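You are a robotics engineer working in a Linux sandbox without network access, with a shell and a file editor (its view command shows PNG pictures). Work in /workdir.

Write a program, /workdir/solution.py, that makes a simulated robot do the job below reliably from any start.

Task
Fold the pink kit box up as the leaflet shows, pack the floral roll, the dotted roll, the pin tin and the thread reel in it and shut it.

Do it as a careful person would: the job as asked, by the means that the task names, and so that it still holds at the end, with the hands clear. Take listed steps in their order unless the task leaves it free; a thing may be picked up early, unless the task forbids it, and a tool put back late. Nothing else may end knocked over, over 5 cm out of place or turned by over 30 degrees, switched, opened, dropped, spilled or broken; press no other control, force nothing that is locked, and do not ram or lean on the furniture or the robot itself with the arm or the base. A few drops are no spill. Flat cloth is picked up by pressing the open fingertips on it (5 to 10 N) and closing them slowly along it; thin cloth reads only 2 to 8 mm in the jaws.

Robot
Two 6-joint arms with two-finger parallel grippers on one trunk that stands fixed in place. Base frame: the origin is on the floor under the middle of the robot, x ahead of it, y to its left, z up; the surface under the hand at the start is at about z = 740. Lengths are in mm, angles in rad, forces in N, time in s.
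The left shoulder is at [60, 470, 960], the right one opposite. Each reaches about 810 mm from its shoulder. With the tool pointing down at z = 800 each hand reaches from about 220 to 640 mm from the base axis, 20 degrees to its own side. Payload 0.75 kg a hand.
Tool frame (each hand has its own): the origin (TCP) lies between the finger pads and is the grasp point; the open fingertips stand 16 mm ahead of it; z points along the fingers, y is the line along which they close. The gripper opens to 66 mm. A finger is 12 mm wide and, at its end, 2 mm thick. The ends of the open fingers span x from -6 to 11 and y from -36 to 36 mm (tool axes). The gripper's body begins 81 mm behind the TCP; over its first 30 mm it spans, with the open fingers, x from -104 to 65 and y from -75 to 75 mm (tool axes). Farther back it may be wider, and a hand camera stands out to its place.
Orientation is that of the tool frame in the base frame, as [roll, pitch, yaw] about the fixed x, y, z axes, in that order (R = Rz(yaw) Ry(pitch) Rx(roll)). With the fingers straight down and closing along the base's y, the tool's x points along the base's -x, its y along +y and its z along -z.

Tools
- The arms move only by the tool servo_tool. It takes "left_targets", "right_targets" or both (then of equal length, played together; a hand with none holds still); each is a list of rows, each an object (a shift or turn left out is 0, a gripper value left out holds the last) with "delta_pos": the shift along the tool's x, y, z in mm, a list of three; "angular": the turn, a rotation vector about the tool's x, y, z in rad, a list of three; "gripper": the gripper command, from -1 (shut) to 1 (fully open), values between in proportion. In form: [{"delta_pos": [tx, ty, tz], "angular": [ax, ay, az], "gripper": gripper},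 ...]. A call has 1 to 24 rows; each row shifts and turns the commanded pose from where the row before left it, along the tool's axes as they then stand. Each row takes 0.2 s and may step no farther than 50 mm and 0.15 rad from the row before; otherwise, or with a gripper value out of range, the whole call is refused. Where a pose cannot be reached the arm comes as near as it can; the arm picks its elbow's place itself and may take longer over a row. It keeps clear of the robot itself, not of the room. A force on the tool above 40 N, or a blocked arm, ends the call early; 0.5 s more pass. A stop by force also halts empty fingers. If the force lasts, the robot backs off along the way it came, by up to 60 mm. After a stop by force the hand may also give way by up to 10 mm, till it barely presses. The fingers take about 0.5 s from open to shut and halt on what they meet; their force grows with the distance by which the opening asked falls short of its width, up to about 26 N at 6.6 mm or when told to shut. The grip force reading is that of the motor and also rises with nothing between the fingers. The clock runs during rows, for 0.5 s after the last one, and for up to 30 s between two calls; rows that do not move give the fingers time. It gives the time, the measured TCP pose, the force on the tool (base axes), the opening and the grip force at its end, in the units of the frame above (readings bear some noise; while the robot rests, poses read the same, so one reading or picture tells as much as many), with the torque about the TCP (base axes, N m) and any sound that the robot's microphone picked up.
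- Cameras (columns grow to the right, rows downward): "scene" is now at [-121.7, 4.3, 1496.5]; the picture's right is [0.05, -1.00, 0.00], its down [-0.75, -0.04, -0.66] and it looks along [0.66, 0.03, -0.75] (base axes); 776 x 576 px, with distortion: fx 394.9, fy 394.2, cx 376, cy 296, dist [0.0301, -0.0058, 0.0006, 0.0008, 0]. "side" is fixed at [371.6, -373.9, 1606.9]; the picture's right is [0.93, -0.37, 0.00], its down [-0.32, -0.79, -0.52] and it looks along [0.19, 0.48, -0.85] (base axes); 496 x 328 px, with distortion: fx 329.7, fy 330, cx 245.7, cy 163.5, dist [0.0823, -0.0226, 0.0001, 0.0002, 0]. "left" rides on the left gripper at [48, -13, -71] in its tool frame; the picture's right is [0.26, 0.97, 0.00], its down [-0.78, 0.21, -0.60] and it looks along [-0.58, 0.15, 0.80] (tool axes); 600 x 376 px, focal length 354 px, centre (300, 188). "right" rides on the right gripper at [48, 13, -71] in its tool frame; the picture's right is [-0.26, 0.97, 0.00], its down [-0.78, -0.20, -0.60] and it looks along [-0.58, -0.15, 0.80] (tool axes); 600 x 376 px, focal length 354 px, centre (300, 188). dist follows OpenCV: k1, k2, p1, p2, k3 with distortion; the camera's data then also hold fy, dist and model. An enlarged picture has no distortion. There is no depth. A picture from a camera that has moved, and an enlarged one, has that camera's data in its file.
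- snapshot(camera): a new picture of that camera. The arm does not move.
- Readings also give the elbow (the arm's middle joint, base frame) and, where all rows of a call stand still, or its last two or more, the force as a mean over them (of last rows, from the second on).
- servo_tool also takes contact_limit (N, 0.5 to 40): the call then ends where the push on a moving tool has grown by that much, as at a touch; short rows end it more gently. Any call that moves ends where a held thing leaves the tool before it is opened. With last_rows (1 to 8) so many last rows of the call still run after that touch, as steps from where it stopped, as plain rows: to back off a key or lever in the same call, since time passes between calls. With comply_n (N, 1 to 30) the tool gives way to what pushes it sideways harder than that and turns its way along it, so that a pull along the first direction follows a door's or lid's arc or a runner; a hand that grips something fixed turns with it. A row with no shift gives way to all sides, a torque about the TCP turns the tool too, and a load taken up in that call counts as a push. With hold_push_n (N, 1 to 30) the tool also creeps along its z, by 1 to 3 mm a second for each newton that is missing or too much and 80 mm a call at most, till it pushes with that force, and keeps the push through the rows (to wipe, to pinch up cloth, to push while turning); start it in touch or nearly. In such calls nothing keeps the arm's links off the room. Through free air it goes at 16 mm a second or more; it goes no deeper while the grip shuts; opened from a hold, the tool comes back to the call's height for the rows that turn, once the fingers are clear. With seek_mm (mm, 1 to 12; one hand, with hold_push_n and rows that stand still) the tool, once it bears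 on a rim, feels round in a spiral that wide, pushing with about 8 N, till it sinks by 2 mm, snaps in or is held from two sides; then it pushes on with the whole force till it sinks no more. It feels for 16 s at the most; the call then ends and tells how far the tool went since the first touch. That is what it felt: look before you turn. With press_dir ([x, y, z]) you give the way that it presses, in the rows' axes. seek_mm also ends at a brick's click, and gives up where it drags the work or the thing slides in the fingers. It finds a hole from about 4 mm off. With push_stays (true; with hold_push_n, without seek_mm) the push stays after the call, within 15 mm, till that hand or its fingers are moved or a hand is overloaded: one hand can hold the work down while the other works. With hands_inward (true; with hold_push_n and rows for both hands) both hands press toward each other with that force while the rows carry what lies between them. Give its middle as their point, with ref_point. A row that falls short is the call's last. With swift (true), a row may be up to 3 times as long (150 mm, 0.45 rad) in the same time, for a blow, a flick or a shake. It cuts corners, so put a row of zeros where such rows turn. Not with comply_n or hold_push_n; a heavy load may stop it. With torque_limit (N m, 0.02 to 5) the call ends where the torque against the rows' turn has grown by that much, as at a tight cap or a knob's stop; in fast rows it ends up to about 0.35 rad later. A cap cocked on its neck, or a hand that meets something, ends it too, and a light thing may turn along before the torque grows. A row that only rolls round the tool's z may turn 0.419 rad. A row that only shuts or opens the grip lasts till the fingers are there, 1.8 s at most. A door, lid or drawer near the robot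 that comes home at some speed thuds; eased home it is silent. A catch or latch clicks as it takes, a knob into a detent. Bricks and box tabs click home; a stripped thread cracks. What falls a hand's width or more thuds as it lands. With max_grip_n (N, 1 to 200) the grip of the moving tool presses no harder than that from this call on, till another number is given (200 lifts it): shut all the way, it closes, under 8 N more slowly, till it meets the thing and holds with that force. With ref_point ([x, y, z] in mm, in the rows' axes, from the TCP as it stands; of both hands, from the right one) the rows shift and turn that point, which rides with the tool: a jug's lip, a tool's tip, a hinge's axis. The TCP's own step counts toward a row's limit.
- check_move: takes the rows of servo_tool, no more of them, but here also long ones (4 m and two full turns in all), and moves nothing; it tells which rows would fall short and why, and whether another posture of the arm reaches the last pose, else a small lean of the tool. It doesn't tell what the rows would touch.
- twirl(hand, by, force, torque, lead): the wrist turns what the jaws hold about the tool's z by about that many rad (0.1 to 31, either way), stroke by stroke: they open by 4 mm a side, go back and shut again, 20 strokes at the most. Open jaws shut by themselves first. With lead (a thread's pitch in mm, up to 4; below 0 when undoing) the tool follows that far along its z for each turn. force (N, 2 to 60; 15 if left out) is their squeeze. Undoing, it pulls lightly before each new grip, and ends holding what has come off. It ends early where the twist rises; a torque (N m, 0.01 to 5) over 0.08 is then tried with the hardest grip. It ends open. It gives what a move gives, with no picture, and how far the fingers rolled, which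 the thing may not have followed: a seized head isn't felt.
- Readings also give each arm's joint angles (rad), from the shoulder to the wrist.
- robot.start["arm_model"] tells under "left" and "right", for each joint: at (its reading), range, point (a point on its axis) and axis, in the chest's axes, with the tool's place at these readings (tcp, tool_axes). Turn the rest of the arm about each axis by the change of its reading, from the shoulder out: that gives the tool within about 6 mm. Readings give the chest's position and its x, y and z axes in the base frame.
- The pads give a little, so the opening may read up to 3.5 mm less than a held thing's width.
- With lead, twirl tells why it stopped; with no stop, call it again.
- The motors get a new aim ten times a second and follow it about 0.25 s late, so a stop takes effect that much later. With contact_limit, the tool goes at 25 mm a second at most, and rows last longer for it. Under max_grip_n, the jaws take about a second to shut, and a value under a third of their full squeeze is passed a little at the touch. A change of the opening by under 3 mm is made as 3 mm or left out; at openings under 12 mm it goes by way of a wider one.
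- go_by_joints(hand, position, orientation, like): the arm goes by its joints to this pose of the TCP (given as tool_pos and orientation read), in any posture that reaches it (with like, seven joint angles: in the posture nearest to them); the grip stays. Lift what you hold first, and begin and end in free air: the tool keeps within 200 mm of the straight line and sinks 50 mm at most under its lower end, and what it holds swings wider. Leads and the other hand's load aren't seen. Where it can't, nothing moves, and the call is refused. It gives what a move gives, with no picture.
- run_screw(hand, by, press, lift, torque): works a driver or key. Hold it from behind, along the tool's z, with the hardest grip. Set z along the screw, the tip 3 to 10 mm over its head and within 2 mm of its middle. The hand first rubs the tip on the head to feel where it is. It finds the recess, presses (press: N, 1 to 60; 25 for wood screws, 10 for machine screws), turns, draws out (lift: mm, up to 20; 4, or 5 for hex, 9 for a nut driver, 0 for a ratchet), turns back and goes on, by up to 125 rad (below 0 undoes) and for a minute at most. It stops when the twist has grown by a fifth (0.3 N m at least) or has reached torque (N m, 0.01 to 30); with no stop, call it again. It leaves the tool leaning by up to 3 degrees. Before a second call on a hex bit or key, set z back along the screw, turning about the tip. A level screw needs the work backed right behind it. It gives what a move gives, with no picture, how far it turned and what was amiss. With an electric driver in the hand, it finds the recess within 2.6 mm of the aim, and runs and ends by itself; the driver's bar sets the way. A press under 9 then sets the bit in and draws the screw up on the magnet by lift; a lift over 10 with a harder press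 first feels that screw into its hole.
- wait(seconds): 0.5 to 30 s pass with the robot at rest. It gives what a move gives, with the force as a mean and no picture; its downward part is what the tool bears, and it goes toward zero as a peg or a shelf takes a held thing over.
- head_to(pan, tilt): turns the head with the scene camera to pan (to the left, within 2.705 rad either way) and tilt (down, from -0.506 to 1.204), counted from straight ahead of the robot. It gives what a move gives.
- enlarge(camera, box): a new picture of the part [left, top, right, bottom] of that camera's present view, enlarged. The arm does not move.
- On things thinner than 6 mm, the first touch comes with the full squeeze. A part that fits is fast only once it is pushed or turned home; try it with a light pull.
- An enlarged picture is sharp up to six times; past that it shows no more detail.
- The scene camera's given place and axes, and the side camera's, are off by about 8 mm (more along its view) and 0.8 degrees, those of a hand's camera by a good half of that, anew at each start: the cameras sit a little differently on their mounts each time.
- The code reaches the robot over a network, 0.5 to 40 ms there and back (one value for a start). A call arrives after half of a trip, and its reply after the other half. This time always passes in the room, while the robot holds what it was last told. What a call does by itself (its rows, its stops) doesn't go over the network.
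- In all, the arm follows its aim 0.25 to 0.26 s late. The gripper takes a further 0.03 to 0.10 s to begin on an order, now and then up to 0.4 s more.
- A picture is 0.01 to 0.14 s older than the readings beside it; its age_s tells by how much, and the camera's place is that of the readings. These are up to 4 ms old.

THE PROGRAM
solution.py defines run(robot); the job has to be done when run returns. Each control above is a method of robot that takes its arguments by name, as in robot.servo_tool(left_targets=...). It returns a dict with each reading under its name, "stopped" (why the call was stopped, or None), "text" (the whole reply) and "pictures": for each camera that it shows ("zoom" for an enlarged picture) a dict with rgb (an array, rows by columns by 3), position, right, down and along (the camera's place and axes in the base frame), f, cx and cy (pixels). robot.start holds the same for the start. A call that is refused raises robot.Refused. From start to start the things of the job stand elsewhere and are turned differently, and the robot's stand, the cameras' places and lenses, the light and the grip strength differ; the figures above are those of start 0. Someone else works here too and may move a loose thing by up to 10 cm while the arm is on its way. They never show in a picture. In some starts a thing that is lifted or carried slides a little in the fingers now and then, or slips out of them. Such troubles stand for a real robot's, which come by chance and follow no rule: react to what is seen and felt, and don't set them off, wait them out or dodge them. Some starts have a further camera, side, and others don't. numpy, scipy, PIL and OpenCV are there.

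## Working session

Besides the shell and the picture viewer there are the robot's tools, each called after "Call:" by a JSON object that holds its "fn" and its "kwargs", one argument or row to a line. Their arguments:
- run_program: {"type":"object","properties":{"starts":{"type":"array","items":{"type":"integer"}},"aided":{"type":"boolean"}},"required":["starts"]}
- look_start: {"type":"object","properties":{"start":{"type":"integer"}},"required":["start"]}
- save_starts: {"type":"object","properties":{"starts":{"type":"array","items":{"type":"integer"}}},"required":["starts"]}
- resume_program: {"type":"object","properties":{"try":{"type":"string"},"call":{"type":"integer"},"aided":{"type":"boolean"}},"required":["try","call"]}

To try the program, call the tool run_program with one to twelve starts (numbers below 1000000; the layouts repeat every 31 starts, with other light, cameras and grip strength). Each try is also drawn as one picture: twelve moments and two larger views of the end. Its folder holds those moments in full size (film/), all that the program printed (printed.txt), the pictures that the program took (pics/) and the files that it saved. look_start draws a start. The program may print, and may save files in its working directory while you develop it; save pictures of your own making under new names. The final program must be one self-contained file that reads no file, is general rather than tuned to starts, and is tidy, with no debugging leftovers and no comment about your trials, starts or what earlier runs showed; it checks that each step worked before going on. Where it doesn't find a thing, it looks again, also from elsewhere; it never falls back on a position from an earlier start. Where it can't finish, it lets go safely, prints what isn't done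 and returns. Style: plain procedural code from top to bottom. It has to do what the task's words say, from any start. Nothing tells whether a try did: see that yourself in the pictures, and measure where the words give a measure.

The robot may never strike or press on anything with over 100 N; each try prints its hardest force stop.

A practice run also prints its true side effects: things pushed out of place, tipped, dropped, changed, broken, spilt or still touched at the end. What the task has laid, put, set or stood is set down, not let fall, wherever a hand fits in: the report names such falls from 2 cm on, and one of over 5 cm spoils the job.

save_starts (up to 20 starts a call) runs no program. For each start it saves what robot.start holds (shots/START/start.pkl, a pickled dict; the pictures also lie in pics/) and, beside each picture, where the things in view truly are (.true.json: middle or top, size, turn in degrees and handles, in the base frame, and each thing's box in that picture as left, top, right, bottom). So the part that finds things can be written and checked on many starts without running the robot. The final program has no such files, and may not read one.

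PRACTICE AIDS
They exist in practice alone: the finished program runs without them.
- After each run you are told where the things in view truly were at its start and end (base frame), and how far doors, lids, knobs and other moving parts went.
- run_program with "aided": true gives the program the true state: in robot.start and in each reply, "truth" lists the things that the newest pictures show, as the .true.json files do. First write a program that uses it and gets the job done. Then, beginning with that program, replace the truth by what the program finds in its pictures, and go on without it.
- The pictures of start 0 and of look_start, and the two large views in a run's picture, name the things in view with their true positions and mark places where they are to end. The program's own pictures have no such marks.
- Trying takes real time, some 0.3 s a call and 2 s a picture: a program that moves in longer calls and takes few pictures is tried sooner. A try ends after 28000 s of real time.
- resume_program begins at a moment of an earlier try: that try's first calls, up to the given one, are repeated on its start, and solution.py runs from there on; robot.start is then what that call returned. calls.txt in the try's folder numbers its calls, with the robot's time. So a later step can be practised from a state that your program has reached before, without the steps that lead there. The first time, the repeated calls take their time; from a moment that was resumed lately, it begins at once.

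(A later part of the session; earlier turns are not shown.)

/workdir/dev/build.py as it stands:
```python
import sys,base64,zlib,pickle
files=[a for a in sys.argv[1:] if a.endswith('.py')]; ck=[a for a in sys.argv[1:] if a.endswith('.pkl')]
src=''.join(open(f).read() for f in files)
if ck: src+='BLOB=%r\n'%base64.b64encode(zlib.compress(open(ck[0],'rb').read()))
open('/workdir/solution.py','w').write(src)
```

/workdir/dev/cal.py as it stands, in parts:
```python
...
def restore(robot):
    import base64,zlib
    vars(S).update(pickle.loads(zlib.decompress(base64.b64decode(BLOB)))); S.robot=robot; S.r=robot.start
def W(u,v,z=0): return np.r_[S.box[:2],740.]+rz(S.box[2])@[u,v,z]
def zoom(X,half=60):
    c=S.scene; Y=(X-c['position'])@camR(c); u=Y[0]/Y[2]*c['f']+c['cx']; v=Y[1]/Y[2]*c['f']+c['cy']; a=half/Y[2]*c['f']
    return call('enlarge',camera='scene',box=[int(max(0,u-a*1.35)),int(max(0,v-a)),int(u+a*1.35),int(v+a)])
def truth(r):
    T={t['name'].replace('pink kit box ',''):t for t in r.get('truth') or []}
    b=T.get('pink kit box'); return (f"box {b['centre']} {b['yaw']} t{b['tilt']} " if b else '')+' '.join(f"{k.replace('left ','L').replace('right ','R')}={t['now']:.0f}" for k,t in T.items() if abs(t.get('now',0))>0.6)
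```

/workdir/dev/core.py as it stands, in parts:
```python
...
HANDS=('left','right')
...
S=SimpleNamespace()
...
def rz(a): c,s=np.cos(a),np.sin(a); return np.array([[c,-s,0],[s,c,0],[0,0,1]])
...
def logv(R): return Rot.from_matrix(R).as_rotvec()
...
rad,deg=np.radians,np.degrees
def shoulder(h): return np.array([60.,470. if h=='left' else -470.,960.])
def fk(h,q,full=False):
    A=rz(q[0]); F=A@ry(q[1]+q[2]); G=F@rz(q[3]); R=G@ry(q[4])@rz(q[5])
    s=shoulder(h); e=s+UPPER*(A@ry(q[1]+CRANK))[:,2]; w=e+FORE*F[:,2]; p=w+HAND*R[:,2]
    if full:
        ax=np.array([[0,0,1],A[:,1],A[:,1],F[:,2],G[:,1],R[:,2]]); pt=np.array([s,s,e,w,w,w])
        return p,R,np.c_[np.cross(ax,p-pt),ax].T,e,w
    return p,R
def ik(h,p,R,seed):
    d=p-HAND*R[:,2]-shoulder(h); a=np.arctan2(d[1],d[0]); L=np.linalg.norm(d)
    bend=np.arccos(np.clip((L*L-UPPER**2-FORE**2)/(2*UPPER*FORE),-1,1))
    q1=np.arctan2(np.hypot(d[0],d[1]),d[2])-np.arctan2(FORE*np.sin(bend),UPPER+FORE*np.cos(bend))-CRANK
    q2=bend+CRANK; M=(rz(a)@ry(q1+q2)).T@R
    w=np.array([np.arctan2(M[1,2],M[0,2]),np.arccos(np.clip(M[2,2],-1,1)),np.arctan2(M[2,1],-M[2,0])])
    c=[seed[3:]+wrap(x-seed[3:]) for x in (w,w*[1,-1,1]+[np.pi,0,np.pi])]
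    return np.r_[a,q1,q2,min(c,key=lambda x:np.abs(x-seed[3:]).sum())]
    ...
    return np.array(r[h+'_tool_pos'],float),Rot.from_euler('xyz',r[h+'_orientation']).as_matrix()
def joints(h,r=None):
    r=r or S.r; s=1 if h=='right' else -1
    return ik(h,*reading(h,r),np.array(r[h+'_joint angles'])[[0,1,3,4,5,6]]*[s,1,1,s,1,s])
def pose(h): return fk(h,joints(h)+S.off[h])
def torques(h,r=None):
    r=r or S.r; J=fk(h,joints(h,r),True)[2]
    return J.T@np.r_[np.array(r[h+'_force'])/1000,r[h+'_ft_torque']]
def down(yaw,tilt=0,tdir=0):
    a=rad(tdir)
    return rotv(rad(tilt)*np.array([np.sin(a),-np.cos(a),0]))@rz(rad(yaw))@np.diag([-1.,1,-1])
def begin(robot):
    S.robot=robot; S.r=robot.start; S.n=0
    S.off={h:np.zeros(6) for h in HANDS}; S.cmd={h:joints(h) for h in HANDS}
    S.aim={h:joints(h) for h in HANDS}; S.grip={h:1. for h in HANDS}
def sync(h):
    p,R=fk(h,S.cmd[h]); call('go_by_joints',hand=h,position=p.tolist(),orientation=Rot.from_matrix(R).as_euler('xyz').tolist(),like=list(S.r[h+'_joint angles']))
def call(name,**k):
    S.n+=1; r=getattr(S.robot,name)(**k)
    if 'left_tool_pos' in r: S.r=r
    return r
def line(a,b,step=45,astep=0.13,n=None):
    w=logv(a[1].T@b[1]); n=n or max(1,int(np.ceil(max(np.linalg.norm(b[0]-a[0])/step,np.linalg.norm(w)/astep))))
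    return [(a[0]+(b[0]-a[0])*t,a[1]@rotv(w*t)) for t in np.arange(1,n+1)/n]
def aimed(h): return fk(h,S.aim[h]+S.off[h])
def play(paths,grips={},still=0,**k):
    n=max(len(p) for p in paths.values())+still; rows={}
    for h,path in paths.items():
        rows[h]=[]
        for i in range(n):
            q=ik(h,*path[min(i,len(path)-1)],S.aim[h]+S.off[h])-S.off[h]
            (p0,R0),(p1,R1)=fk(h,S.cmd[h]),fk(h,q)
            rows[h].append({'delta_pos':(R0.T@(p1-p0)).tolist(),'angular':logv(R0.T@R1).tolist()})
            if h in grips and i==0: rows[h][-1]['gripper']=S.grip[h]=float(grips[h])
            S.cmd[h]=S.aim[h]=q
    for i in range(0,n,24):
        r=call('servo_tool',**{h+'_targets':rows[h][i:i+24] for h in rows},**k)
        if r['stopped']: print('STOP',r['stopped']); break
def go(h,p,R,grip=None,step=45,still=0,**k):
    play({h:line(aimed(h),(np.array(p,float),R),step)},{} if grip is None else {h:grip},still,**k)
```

```bash
cd /workdir/dev
python3 - <<'EOF'
s=open('core.py').read()
a=s.index('def joints'); b=s.index('def pose')
s=s[:a]+'''def joints(h,r=None):
    r=r or S.r; s=1 if h=='right' else -1
    q=np.array(r[h+'_joint angles'])[[0,1,3,4,5,6]]*[s,1,1,s,1,s]; p,R,J,_,_=fk(h,q,True)
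    return q+np.linalg.pinv(J[:3])@(r[h+'_tool_pos']-p)
GAIN=np.array([50,265,227,10.4,37,10.4])
def weight(h,q):
    p,R,J,e,w=fk(h,q,True); s=shoulder(h); pt=np.array([s,s,e,w,w,w]); tau=np.zeros(6)
    for last,m,c in ((1,.8,s+(e-s)*.65),(3,.9,(e+w)/2),(5,.75,p+R@[-15,0,-115])):
        tau[:last+1]+=np.sum(J[3:].T*np.cross(c-pt,[0,0,-9.81e-3*m]),1)[:last+1]
    return tau
def lead(h,q,way,force):
    g=weight(h,q); p,R,J,_,_=fk(h,q,True)
    tau=J.T@np.r_[force,np.cross(R[:,2]*16,force)]/1000
    way=np.where(way==0,np.clip(tau/[.2,.5,.5,.1,.1,.1],-1,1),way)
    return (way*([5,4,7.5,2.5,1.8,4.3]+abs(g)*[0,1.15,.2,0,0,0])-g*[0,2.6,3.4,10,12,0]+[0,0,0,0,2,0])/1000+tau/GAIN
'''+s[b:]
a=s.index('def play')
s=s[:a]+'''def play(paths,grips={},still=0,**k):
    n=max(len(p) for p in paths.values())+still; rows={}
    for h,path in paths.items():
        rows[h]=[]
        for i in range(n):
            w=path[min(i,len(path)-1)]; force=w[2] if len(w)>2 else np.zeros(3)
            q=ik(h,w[0]+S.trim[h],w[1],S.aim[h]+S.off[h])-S.off[h]; d=ik(h,w[0],w[1],q+S.off[h])-S.off[h]-S.aim[h]
            if abs(d).max()<2e-4 and force.any(): S.way[h]=np.zeros(6) if not np.allclose(force,S.force[h]) else S.way[h]
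            else: S.way[h]=np.where(abs(d)>2e-4,np.sign(d),S.way[h])
            c=q+lead(h,q,S.way[h],force)
            (p0,R0),(p1,R1)=fk(h,S.cmd[h]),fk(h,c)
            rows[h].append({'delta_pos':(R0.T@(p1-p0)).tolist(),'angular':logv(R0.T@R1).tolist()})
            if h in grips and i==0: S.grip[h]=float(grips[h]); rows[h][-1]['gripper']=S.grip[h]
            if len(w)>3: S.grip[h]=float(w[3]); rows[h][-1]['gripper']=S.grip[h]
            S.cmd[h]=c; S.aim[h]=S.aim[h]+d; S.force[h]=force
    for i in range(0,n,24):
        r=call('servo_tool',**{h+'_targets':rows[h][i:i+24] for h in rows},**k)
        if r['stopped']:
            print('STOP',r['stopped'])
            for h in rows: S.cmd[h]=joints(h); S.aim[h]=joints(h)
            break
def go(h,p,R,grip=None,step=30,still=0,force=(0,0,0),**k):
    play({h:[(*w,np.array(force,float)) for w in line(aimed(h),(np.array(p,float),R),step,0.11)]},{} if grip is None else {h:grip},still,**k)
def trim(h):
    e=aimed(h)[0]-pose(h)[0]; S.trim[h]=S.trim[h]+e; return e
def resync():
    S.trim={h:np.zeros(3) for h in HANDS}; S.way={h:np.zeros(6) for h in HANDS}; S.force={h:np.zeros(3) for h in HANDS}
    for h in HANDS: S.aim[h]=joints(h); S.cmd[h]=S.aim[h]+lead(h,S.aim[h],S.way[h],S.force[h]); sync(h)
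'''
open('core.py','w').write(s)
EOF
cat >> cal.py <<'EOF'
def B(X): return rz(S.box[2]).T@(X-np.r_[S.box[:2],740.])
def D(u,v,z): return rz(S.box[2])@[u,v,z]
def tipto(h,tip,R,X,F=(0,0,0),step=6,pic=None,grip=None,quiet=False):
    go(h,W(*X)-R@tip,R,step=step,still=1,force=D(*F),grip=grip); p,R1=pose(h); s=''
    f=rz(S.box[2]).T@S.r[h+'_force']
    if pic: s=truth(zoom(W(*pic),90))
    if not quiet: print(h[0],np.array(X),np.array(F),'->',B(p+R1@tip),f,s)
    return B(p+R1@tip)
EOF
cat > e5.py <<'EOF'
def run(robot):
    restore(robot); yaw=deg(S.box[2]); resync()
    Rh=down(yaw+180-90,25,yaw+180); th=np.array([3.2,0,16]); Rh=down(yaw,25,yaw+180)
    tipto('right',th,Rh,(10,0,40),step=30); tipto('right',th,Rh,(10,0,15)); trim('right'); X=tipto('right',th,Rh,(10,0,6),(0,0,-3)); tipto('right',th,Rh,(10,0,6),(0,0,-10))
    R=down(yaw+90,20,yaw); tip=np.array([3.2,35.5,16]); P=(-120,0,20)
    to=lambda u,z,F=(0,0,0),**k: tipto('left',tip,R,(u,0,z),F,**k)
    to(-158,40,step=30); to(-156,8); trim('left'); to(-156,-1,(0,0,-2)); to(-148,-1,(2,0,-2),pic=P); to(-148,-1,(7,0,0),pic=P)
    for a in (3,8,15,25,35):
        c,s=np.cos(rad(a)),np.sin(rad(a)); to(-101.5-46.5*c,46.5*s-1,(7*c+2*s,0,-7*s+2*c),pic=P,step=3)
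    to(-165,27,pic=P)
EOF
python3 build.py core.py vis1.py cal.py e5.py ck27.pkl
```

```text
(no output)
```

Call:
{"fn": "resume_program", "kwargs": {
  "try": "runs/007_start27",
  "call": 35,
  "aided": true
}}

```text
start 27: the program ran to its end; ended at 70 s after 25 calls; force stops 0; side effects: kit box is still touched; picture: runs/011_start27/film.png
truly, at the start (base frame, mm): pink kit box middle [315.0, 170.0, 741.0], turned -102.0 degrees; floral roll middle [422.0, -86.0, 754.0], turned 93.0 degrees; pink kit box inside top [316.0, 169.0, 743.0], turned -102.0 degrees; dotted roll middle [441.0, -198.0, 754.0], turned 52.0 degrees; pin tin middle [305.0, -154.0, 750.0], turned -84.0 degrees; thread reel middle [305.0, -61.0, 757.0], turned 176.0 degrees; pink kit box right back ear middle [385.0, 28.0, 741.0], turned to 0.0 degrees (shut 90.0, open 0.0); pink kit box right side middle [289.0, 48.0, 741.0], turned to 0.0 degrees (shut 90.0, open 0.0); pink kit box back wall middle [412.0, 149.0, 741.0], turned to -0.0 degrees (shut 90.0, open 0.0); pink kit box front wall middle [218.0, 191.0, 741.0], turned to -0.0 degrees (shut 90.0, open 0.0); pink kit box right lid wing middle [483.0, 17.0, 741.0], turned to 0.0 degrees (shut 90.0, open 0.0); pink kit box wall top middle [192.0, 196.0, 741.0], turned to -0.0 degrees (shut 90.0, open 0.0); pink kit box left side middle [341.0, 291.0, 741.0], turned to 0.0 degrees (shut 90.0, open 0.0); pink kit box right front ear middle [189.0, 70.0, 741.0], turned to -0.0 degrees (shut 90.0, open 0.0); pink kit box inner wall middle [168.0, 201.0, 741.0], turned to -0.0 degrees (shut 90.0, open 0.0); pink kit box left back ear middle [437.0, 270.0, 741.0], turned to 0.0 degrees (shut 90.0,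 open 0.0)
truly, at the end (base frame, mm): pink kit box middle [314.0, 163.0, 741.0], turned -103.0 degrees; floral roll middle [422.0, -86.0, 754.0], turned 93.0 degrees; pink kit box inside top [315.0, 163.0, 743.0], turned -103.0 degrees; dotted roll middle [441.0, -198.0, 754.0], turned 52.0 degrees; pin tin middle [305.0, -154.0, 750.0], turned -84.0 degrees; thread reel middle [305.0, -61.0, 757.0], turned 176.0 degrees; pink kit box left side middle [341.0, 285.0, 742.0], turned to 0.0 degrees (shut 90.0, open 0.0); pink kit box back wall middle [411.0, 141.0, 741.0], turned to 0.0 degrees (shut 90.0, open 0.0); pink kit box front wall middle [217.0, 186.0, 742.0], turned to 0.0 degrees (shut 90.0, open 0.0); pink kit box right side middle [286.0, 42.0, 742.0], turned to 0.0 degrees (shut 90.0, open 0.0); pink kit box left back ear middle [437.0, 262.0, 742.0], turned to 0.0 degrees (shut 90.0, open 0.0); pink kit box left front ear middle [242.0, 307.0, 742.0], turned to 0.0 degrees (shut 90.0, open 0.0); pink kit box wall top middle [192.0, 191.0, 742.0], turned to -0.0 degrees (shut 90.0, open 0.0); pink kit box right back ear middle [382.0, 21.0, 742.0], turned to 0.0 degrees (shut 90.0, open 0.0); pink kit box right front ear middle [187.0, 65.0, 742.0], turned to 0.0 degrees (shut 90.0, open 0.0); pink kit box inner wall middle [167.0, 197.0, 742.0], turned to -0.0 degrees (shut 90.0, open 0.0)
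truly, parts that move: pink kit box right back ear turns from 90 (shut) to 0 (open) degrees: 0 at the start, 0 to 0 on the way, 0 at the end; pink kit box right side turns from 90 (shut) to 0 (open) degrees: 0 at the start, 0 to 0 on the way, 0 at the end; pink kit box back wall turns from 90 (shut) to 0 (open) degrees: -0 at the start, -0 to -0 on the way, 0 at the end; pink kit box front wall turns from 90 (shut) to 0 (open) degrees: -0 at the start, -0 to -0 on the way, 0 at the end; pink kit box right lid wing turns from 90 (shut) to 0 (open) degrees: 0 at the start, 0 to 0 on the way, 0 at the end; pink kit box wall top turns from 90 (shut) to 0 (open) degrees: -0 at the start, -0 to -0 on the way, -0 at the end; pink kit box left side turns from 90 (shut) to 0 (open) degrees: 0 at the start, 0 to 9.2 on the way, 0 at the end; pink kit box right front ear turns from 90 (shut) to 0 (open) degrees: -0 at the start, -0 to -0 on the way, 0 at the end
r [10  0 40] [0 0 0] -> [ 9.2 -0.6 40.5] [12.3 -1.6  2.3] 
r [10  0 15] [0 0 0] -> [ 9.1 -0.3 15.2] [10.  -1.8  2.5] 
r [10  0  6] [ 0  0 -3] -> [9.4 1.4 7.6] [-2.9  0.5  5.7] 
r [10  0  6] [  0   0 -10] -> [10.9  1.8  7.4] [-11.8   2.   10.9] 
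l [-158    0   40] [0 0 0] -> [-158.8    0.    41.2] [-0.4 -3.   2.4] 
l [-156    0    8] [0 0 0] -> [-156.4   -0.6    7.4] [-0.7  0.2  2.2] 
l [-156    0   -1] [ 0  0 -2] -> [-156.9   -2.3   -1.1] [-4.9 -8.7 13. ] 
l [-148    0   -1] [ 2  0 -2] -> [-152.4   -0.6   -1. ] [-10.2  -8.2  14.6] box [315.0, 169.0, 741.0] -102.0 t0 
l [-148    0   -1] [7 0 0] -> [-141.5    1.8    0.2] [-11.9  -1.   -1.7] box [314.0, 164.0, 741.0] -103.0 t0 Lside=1
l [-147.9    0.     1.4] [7.1 0.  1.6] -> [-141.6    1.9    2.5] [-11.2  -0.6  -5. ] box [314.0, 164.0, 741.0] -103.0 t0 Lside=4
l [-147.5    0.     5.5] [7.2 0.  1. ] -> [-140.8    2.     7. ] [-11.4   0.6  -5.8] box [314.0, 163.0, 741.0] -103.0 t0 Lside=9
l [-146.4    0.    11. ] [7.3 0.  0.1] -> [-121.3   -4.8   14.3] [-0.2 -0.5 -3. ] box [314.0, 163.0, 741.0] -103.0 t0 
l [-143.6    0.    18.7] [ 7.2  0.  -1.1] -> [-120.    -5.1   21.8] [-1.6 -0.6 -4.2] box [314.0, 163.0, 741.0] -103.0 t0 
l [-139.6    0.    25.7] [ 6.9  0.  -2.4] -> [-117.6   -5.3   26.9] [-1.7 -1.  -3.9] box [314.0, 163.0, 741.0] -103.0 t0 
l [-165    0   27] [0 0 0] -> [-163.6    0.5   27.4] [ 1.4  4.  -2.8] box [314.0, 163.0, 741.0] -103.0 t0
```

```bash
cd /workdir/dev
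python3 - <<'EOF'
s=open('core.py').read()
s=s.replace("tau=J.T@np.r_[force,np.cross(R[:,2]*16,force)]/1000","tau=J.T@force/1000")
s=s.replace("force=w[2] if len(w)>2 else np.zeros(3)","force=w[2] if len(w)>2 else np.zeros(6)")
s=s.replace("still=0,force=(0,0,0),**k","still=0,force=np.zeros(6),**k").replace("S.force={h:np.zeros(3)","S.force={h:np.zeros(6)")
s+='''def wrench(R,tip,F): return np.r_[F,np.cross(R@tip,F)]
'''
open('core.py','w').write(s)
s=open('cal.py').read()
s=s.replace("force=D(*F)","force=wrench(R,tip,D(*F))")
open('cal.py','w').write(s)
EOF
cat > e7.py <<'EOF'
def run(robot):
    restore(robot); yaw=deg(S.box[2]); resync(); h='left'; P=(-120,0,20)
    def show(tag,pic=True):
        p,R=pose(h); w=S.r[h+'_opening']/2
        print(tag,B(p+R@[3.2,-w,16]),B(p+R@[3.2,w,16]),'w',2*w,S.r[h+'_gripper_force'],rz(S.box[2]).T@S.r[h+'_force'],truth(zoom(W(*P),70)) if pic else '')
    def put(a,w,u,F,n=1,grip=None,z=3,**k):
        R=down(yaw+90,a,yaw+180); tip=np.array([3.2,-w/2,16])
        play({h:[(*x,wrench(R,tip,D(0,0,-F))) for x in line(aimed(h),(W(u,0,z)-R@tip,R),30 if z>5 else 4,.04 if z<5 else .11)]},{} if grip is None else {h:grip},still=n,**k)
    put(-2,62,-88,0,grip=62/33-1,z=30); put(-2,62,-88,0,z=8); trim(h); show('hover',False)
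    put(-2,62,-88,0,z=2.5); show('touch',False); put(-2,62,-88,15,z=2.5); show('press')
    put(-2,58,-88,15,z=2.5,grip=-1,max_grip_n=10,n=5); show('squeeze')
    for a in (3,8,15,25,35,45):
        al=rad(a)+np.arcsin(13.5*np.sin(rad(a))/46); w=np.hypot(13.5+46*np.cos(al),46*np.sin(al))-1
        put(a,w,-88,15,z=2.5); show(a)
    put(45,w+6,-88,15,z=2.5,grip=1,n=3); show('open')
    put(45,66,-80,0,z=30); show('off')
EOF
python3 build.py core.py vis1.py cal.py e7.py ck27.pkl
```

```text
(no output)
```

Call:
{"fn": "resume_program", "kwargs": {
  "try": "runs/007_start27",
  "call": 35,
  "aided": true
}}

```text
start 27: the program ran to its end; ended at 67 s after 25 calls; force stops 0; side effects: none; picture: runs/012_start27/film.png
truly, at the start (base frame, mm): pink kit box middle [315.0, 170.0, 741.0], turned -102.0 degrees; floral roll middle [422.0, -86.0, 754.0], turned 93.0 degrees; pink kit box inside top [316.0, 169.0, 743.0], turned -102.0 degrees; dotted roll middle [441.0, -198.0, 754.0], turned 52.0 degrees; pin tin middle [305.0, -154.0, 750.0], turned -84.0 degrees; thread reel middle [305.0, -61.0, 757.0], turned 176.0 degrees; pink kit box right back ear middle [385.0, 28.0, 741.0], turned to 0.0 degrees (shut 90.0, open 0.0); pink kit box right side middle [289.0, 48.0, 741.0], turned to 0.0 degrees (shut 90.0, open 0.0); pink kit box back wall middle [412.0, 149.0, 741.0], turned to -0.0 degrees (shut 90.0, open 0.0); pink kit box front wall middle [218.0, 191.0, 741.0], turned to -0.0 degrees (shut 90.0, open 0.0); pink kit box right lid wing middle [483.0, 17.0, 741.0], turned to 0.0 degrees (shut 90.0, open 0.0); pink kit box wall top middle [192.0, 196.0, 741.0], turned to -0.0 degrees (shut 90.0, open 0.0); pink kit box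 left side middle [341.0, 291.0, 741.0], turned to 0.0 degrees (shut 90.0, open 0.0); pink kit box right front ear middle [189.0, 70.0, 741.0], turned to -0.0 degrees (shut 90.0, open 0.0); pink kit box inner wall middle [168.0, 201.0, 741.0], turned to -0.0 degrees (shut 90.0, open 0.0); pink kit box left back ear middle [437.0, 270.0, 741.0], turned to 0.0 degrees (shut 90.0, open 0.0)
truly, at the end (base frame, mm): pink kit box middle [315.0, 170.0, 742.0], turned -102.0 degrees; floral roll middle [422.0, -86.0, 754.0], turned 93.0 degrees; pink kit box inside top [317.0, 169.0, 743.0], turned -102.0 degrees; dotted roll middle [441.0, -198.0, 754.0], turned 52.0 degrees; pin tin middle [305.0, -154.0, 750.0], turned -84.0 degrees; thread reel middle [305.0, -61.0, 757.0], turned 176.0 degrees; pink kit box left side middle [341.0, 291.0, 743.0], turned to 3.1 degrees (shut 90.0, open 0.0); pink kit box left back ear middle [437.0, 271.0, 743.0], turned to 0.0 degrees (shut 90.0, open 0.0); pink kit box left front ear middle [241.0, 312.0, 743.0], turned to 0.0 degrees (shut 90.0, open 0.0); pink kit box back wall middle [412.0, 149.0, 742.0], turned to 0.0 degrees (shut 90.0, open 0.0); pink kit box front wall middle [218.0, 190.0, 742.0], turned to 0.1 degrees (shut 90.0, open 0.0); pink kit box wall top middle [193.0, 196.0, 742.0], turned to -0.0 degrees (shut 90.0, open 0.0); pink kit box inner wall middle [168.0, 201.0, 742.0], turned to -0.0 degrees (shut 90.0, open 0.0); pink kit box right back ear middle [386.0, 28.0, 742.0], turned to 0.1 degrees (shut 90.0, open 0.0); pink kit box left lid wing middle [531.0, 241.0, 742.0], turned to 0.0 degrees (shut 90.0, open 0.0); pink kit box right side middle [289.0, 48.0, 742.0], turned to 0.1 degrees (shut 90.0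, open 0.0)
truly, parts that move: pink kit box right back ear turns from 90 (shut) to 0 (open) degrees: 0 at the start, 0 to 0.1 on the way, 0.1 at the end; pink kit box right side turns from 90 (shut) to 0 (open) degrees: 0 at the start, 0 to 0.1 on the way, 0.1 at the end; pink kit box back wall turns from 90 (shut) to 0 (open) degrees: -0 at the start, -0 to 0.1 on the way, 0 at the end; pink kit box front wall turns from 90 (shut) to 0 (open) degrees: -0 at the start, -0 to 0.1 on the way, 0.1 at the end; pink kit box right lid wing turns from 90 (shut) to 0 (open) degrees: 0 at the start, 0 to 0 on the way, 0 at the end; pink kit box wall top turns from 90 (shut) to 0 (open) degrees: -0 at the start, -0 to -0 on the way, -0 at the end; pink kit box left side turns from 90 (shut) to 0 (open) degrees: 0 at the start, 0 to 19.3 on the way, 3.1 at the end; pink kit box right front ear turns from 90 (shut) to 0 (open) degrees: -0 at the start, -0 to -0 on the way, -0 at the end
hover [-88.3   0.2   7.9] [-150.4   -0.     5.9] w 62.1 0.0 [1.3 1.4 1.8] 
touch [-88.4  -0.2   2.2] [-150.5   -0.5    0.3] w 62.1 0.0 [0.4 0.3 3.1] 
press [-88.6  -0.2   2. ] [-151.1    0.3    0.2] w 62.6 1.6 [ 3.6  4.8 15.5] box [315.0, 170.0, 741.0] -102.0 t0 
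squeeze [-89.5  -0.3   1.9] [-146.3    0.6    0.5] w 56.8 9.5 [-1.5 -2.  19.2] box [315.0, 171.0, 741.0] -102.0 t0 
3 [-90.   -0.4   2. ] [-146.     0.3    5.6] w 56.1 9.3 [-2.7 -3.3 19. ] box [315.0, 171.0, 741.0] -102.0 t0 Lside=5
8 [-89.9  -0.2   2.3] [-145.     0.3   10.4] w 55.7 8.3 [-2.9 -2.9 19.8] box [315.0, 171.0, 741.0] -102.0 t0 Lside=11
15 [-89.7  -0.3   2.4] [-142.8    0.1   16.4] w 55.0 8.2 [-3.9 -2.1 16.8] box [315.0, 171.0, 741.0] -102.0 t0 Lside=19
25 [-95.3  -4.3   3.2] [-114.5   -4.7   11.5] w 20.9 0.1 [ 1.4 -0.3  5. ] box [313.0, 176.0, 741.0] -102.0 t0 Lside=3
35 [-103.3  -13.3    4.2] [-104.   -13.3    4.7] w 0.9 0.1 [-3.8 -3.7  1.6] box [311.0, 180.0, 742.0] -102.0 t0 Lside=3
45 [-97.6 -15.2   4. ] [-98.1 -15.2   4.4] w 0.7 0.0 [-3.  -2.8  3.1] box [311.0, 180.0, 741.0] -102.0 t0 Lside=3
open [-88.9 -10.    3.3] [-134.1  -12.    45.9] w 62.1 0.1 [-5.7 -1.4 24. ] box [314.0, 172.0, 741.0] -102.0 t0 Lside=3
off [-79.6  -1.9  31.6] [-125.8   -2.1   78. ] w 65.5 0.1 [-1.1  0.3 -2.4] box [315.0, 170.0, 742.0] -102.0 t0 Lside=3
```

```bash
cd /workdir; ls; ls dev runs; cat dev/core.py
```

```text
dev
geo.py
m.png
pics
rect.py
runs
shots
solution.py
start0
summ.py
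dev:
005_start18.pkl
005_start49.pkl
a1.py
a2.py
a3.py
a4.py
a5.py
a6.py
build.py
cal.py
ck27.pkl
core.py
e1.py
e2.py
e3.py
e4.py
e5.py
e6.py
e7.py
lib0.py
mont.py
vis0.py
vis1.py

runs:
003_start0
004_start18
005_start18
005_start49
006_start18
006_start5
007_start27
008_start27
009_start27
010_start0
010_start35
011_start27
012_start27
import numpy as np, cv2, pickle
from types import SimpleNamespace
from scipy import ndimage as ndi
from scipy.optimize import least_squares
from scipy.spatial.transform import Rotation as Rot
np.set_printoptions(precision=1,suppress=True,linewidth=180)
HANDS=('left','right')
UPPER,FORE,HAND,CRANK=305.94,300.0,199.8,0.1974
LIMITS=np.array([[-3.05,3.05],[-1.81,1.22],[0.035,3.10],[-3.05,3.05],[-1.83,2.19],[-3.05,3.05]])
S=SimpleNamespace()
def rx(a): c,s=np.cos(a),np.sin(a); return np.array([[1,0,0],[0,c,-s],[0,s,c]])
def ry(a): c,s=np.cos(a),np.sin(a); return np.array([[c,0,s],[0,1,0],[-s,0,c]])
def rz(a): c,s=np.cos(a),np.sin(a); return np.array([[c,-s,0],[s,c,0],[0,0,1]])
def rotv(w): return cv2.Rodrigues(np.asarray(w,float))[0]
def logv(R): return Rot.from_matrix(R).as_rotvec()
def wrap(a): return (a+np.pi)%(2*np.pi)-np.pi
rad,deg=np.radians,np.degrees
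def shoulder(h): return np.array([60.,470. if h=='left' else -470.,960.])
def fk(h,q,full=False):
    A=rz(q[0]); F=A@ry(q[1]+q[2]); G=F@rz(q[3]); R=G@ry(q[4])@rz(q[5])
    s=shoulder(h); e=s+UPPER*(A@ry(q[1]+CRANK))[:,2]; w=e+FORE*F[:,2]; p=w+HAND*R[:,2]
    if full:
        ax=np.array([[0,0,1],A[:,1],A[:,1],F[:,2],G[:,1],R[:,2]]); pt=np.array([s,s,e,w,w,w])
        return p,R,np.c_[np.cross(ax,p-pt),ax].T,e,w
    return p,R
def ik(h,p,R,seed):
    d=p-HAND*R[:,2]-shoulder(h); a=np.arctan2(d[1],d[0]); L=np.linalg.norm(d)
    bend=np.arccos(np.clip((L*L-UPPER**2-FORE**2)/(2*UPPER*FORE),-1,1))
    q1=np.arctan2(np.hypot(d[0],d[1]),d[2])-np.arctan2(FORE*np.sin(bend),UPPER+FORE*np.cos(bend))-CRANK
    q2=bend+CRANK; M=(rz(a)@ry(q1+q2)).T@R
    w=np.array([np.arctan2(M[1,2],M[0,2]),np.arccos(np.clip(M[2,2],-1,1)),np.arctan2(M[2,1],-M[2,0])])
    c=[seed[3:]+wrap(x-seed[3:]) for x in (w,w*[1,-1,1]+[np.pi,0,np.pi])]
    return np.r_[a,q1,q2,min(c,key=lambda x:np.abs(x-seed[3:]).sum())]
def reading(h,r=None):
    r=r or S.r
    return np.array(r[h+'_tool_pos'],float),Rot.from_euler('xyz',r[h+'_orientation']).as_matrix()
def joints(h,r=None):
    r=r or S.r; s=1 if h=='right' else -1
    q=np.array(r[h+'_joint angles'])[[0,1,3,4,5,6]]*[s,1,1,s,1,s]; p,R,J,_,_=fk(h,q,True)
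    return q+np.linalg.pinv(J[:3])@(r[h+'_tool_pos']-p)
GAIN=np.array([50,265,227,10.4,37,10.4])
def weight(h,q):
    p,R,J,e,w=fk(h,q,True); s=shoulder(h); pt=np.array([s,s,e,w,w,w]); tau=np.zeros(6)
    for last,m,c in ((1,.8,s+(e-s)*.65),(3,.9,(e+w)/2),(5,.75,p+R@[-15,0,-115])):
        tau[:last+1]+=np.sum(J[3:].T*np.cross(c-pt,[0,0,-9.81e-3*m]),1)[:last+1]
    return tau
def lead(h,q,way,force):
    g=weight(h,q); p,R,J,_,_=fk(h,q,True)
    tau=J.T@force/1000
    way=np.where(way==0,np.clip(tau/[.2,.5,.5,.1,.1,.1],-1,1),way)
    return (way*([5,4,7.5,2.5,1.8,4.3]+abs(g)*[0,1.15,.2,0,0,0])-g*[0,2.6,3.4,10,12,0]+[0,0,0,0,2,0])/1000+tau/GAIN
def pose(h): return fk(h,joints(h)+S.off[h])
def torques(h,r=None):
    r=r or S.r; J=fk(h,joints(h,r),True)[2]
    return J.T@np.r_[np.array(r[h+'_force'])/1000,r[h+'_ft_torque']]
def down(yaw,tilt=0,tdir=0):
    a=rad(tdir)
    return rotv(rad(tilt)*np.array([np.sin(a),-np.cos(a),0]))@rz(rad(yaw))@np.diag([-1.,1,-1])
def begin(robot):
    S.robot=robot; S.r=robot.start; S.n=0
    S.off={h:np.zeros(6) for h in HANDS}; S.cmd={h:joints(h) for h in HANDS}
    S.aim={h:joints(h) for h in HANDS}; S.grip={h:1. for h in HANDS}
def sync(h):
    p,R=fk(h,S.cmd[h]); call('go_by_joints',hand=h,position=p.tolist(),orientation=Rot.from_matrix(R).as_euler('xyz').tolist(),like=list(S.r[h+'_joint angles']))
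def call(name,**k):
    S.n+=1; r=getattr(S.robot,name)(**k)
    if 'left_tool_pos' in r: S.r=r
    return r
def line(a,b,step=45,astep=0.13,n=None):
    w=logv(a[1].T@b[1]); n=n or max(1,int(np.ceil(max(np.linalg.norm(b[0]-a[0])/step,np.linalg.norm(w)/astep))))
    return [(a[0]+(b[0]-a[0])*t,a[1]@rotv(w*t)) for t in np.arange(1,n+1)/n]
def aimed(h): return fk(h,S.aim[h]+S.off[h])
def play(paths,grips={},still=0,**k):
    n=max(len(p) for p in paths.values())+still; rows={}
    for h,path in paths.items():
        rows[h]=[]
        for i in range(n):
            w=path[min(i,len(path)-1)]; force=w[2] if len(w)>2 else np.zeros(6)
            q=ik(h,w[0]+S.trim[h],w[1],S.aim[h]+S.off[h])-S.off[h]; d=ik(h,w[0],w[1],q+S.off[h])-S.off[h]-S.aim[h]
            if abs(d).max()<2e-4 and force.any(): S.way[h]=np.zeros(6) if not np.allclose(force,S.force[h]) else S.way[h]
            else: S.way[h]=np.where(abs(d)>2e-4,np.sign(d),S.way[h])
            c=q+lead(h,q,S.way[h],force)
            (p0,R0),(p1,R1)=fk(h,S.cmd[h]),fk(h,c)
            rows[h].append({'delta_pos':(R0.T@(p1-p0)).tolist(),'angular':logv(R0.T@R1).tolist()})
            if h in grips and i==0: S.grip[h]=float(grips[h]); rows[h][-1]['gripper']=S.grip[h]
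            if len(w)>3: S.grip[h]=float(w[3]); rows[h][-1]['gripper']=S.grip[h]
            S.cmd[h]=c; S.aim[h]=S.aim[h]+d; S.force[h]=force
    for i in range(0,n,24):
        r=call('servo_tool',**{h+'_targets':rows[h][i:i+24] for h in rows},**k)
        if r['stopped']:
            print('STOP',r['stopped'])
            for h in rows: S.cmd[h]=joints(h); S.aim[h]=joints(h)
            break
def go(h,p,R,grip=None,step=30,still=0,force=np.zeros(6),**k):
    play({h:[(*w,np.array(force,float)) for w in line(aimed(h),(np.array(p,float),R),step,0.11)]},{} if grip is None else {h:grip},still,**k)
def trim(h):
    e=aimed(h)[0]-pose(h)[0]; S.trim[h]=S.trim[h]+e; return e
def resync():
    S.trim={h:np.zeros(3) for h in HANDS}; S.way={h:np.zeros(6) for h in HANDS}; S.force={h:np.zeros(6) for h in HANDS}
    for h in HANDS: S.aim[h]=joints(h); S.cmd[h]=S.aim[h]+lead(h,S.aim[h],S.way[h],S.force[h]); sync(h)
def wrench(R,tip,F): return np.r_[F,np.cross(R@tip,F)]
```

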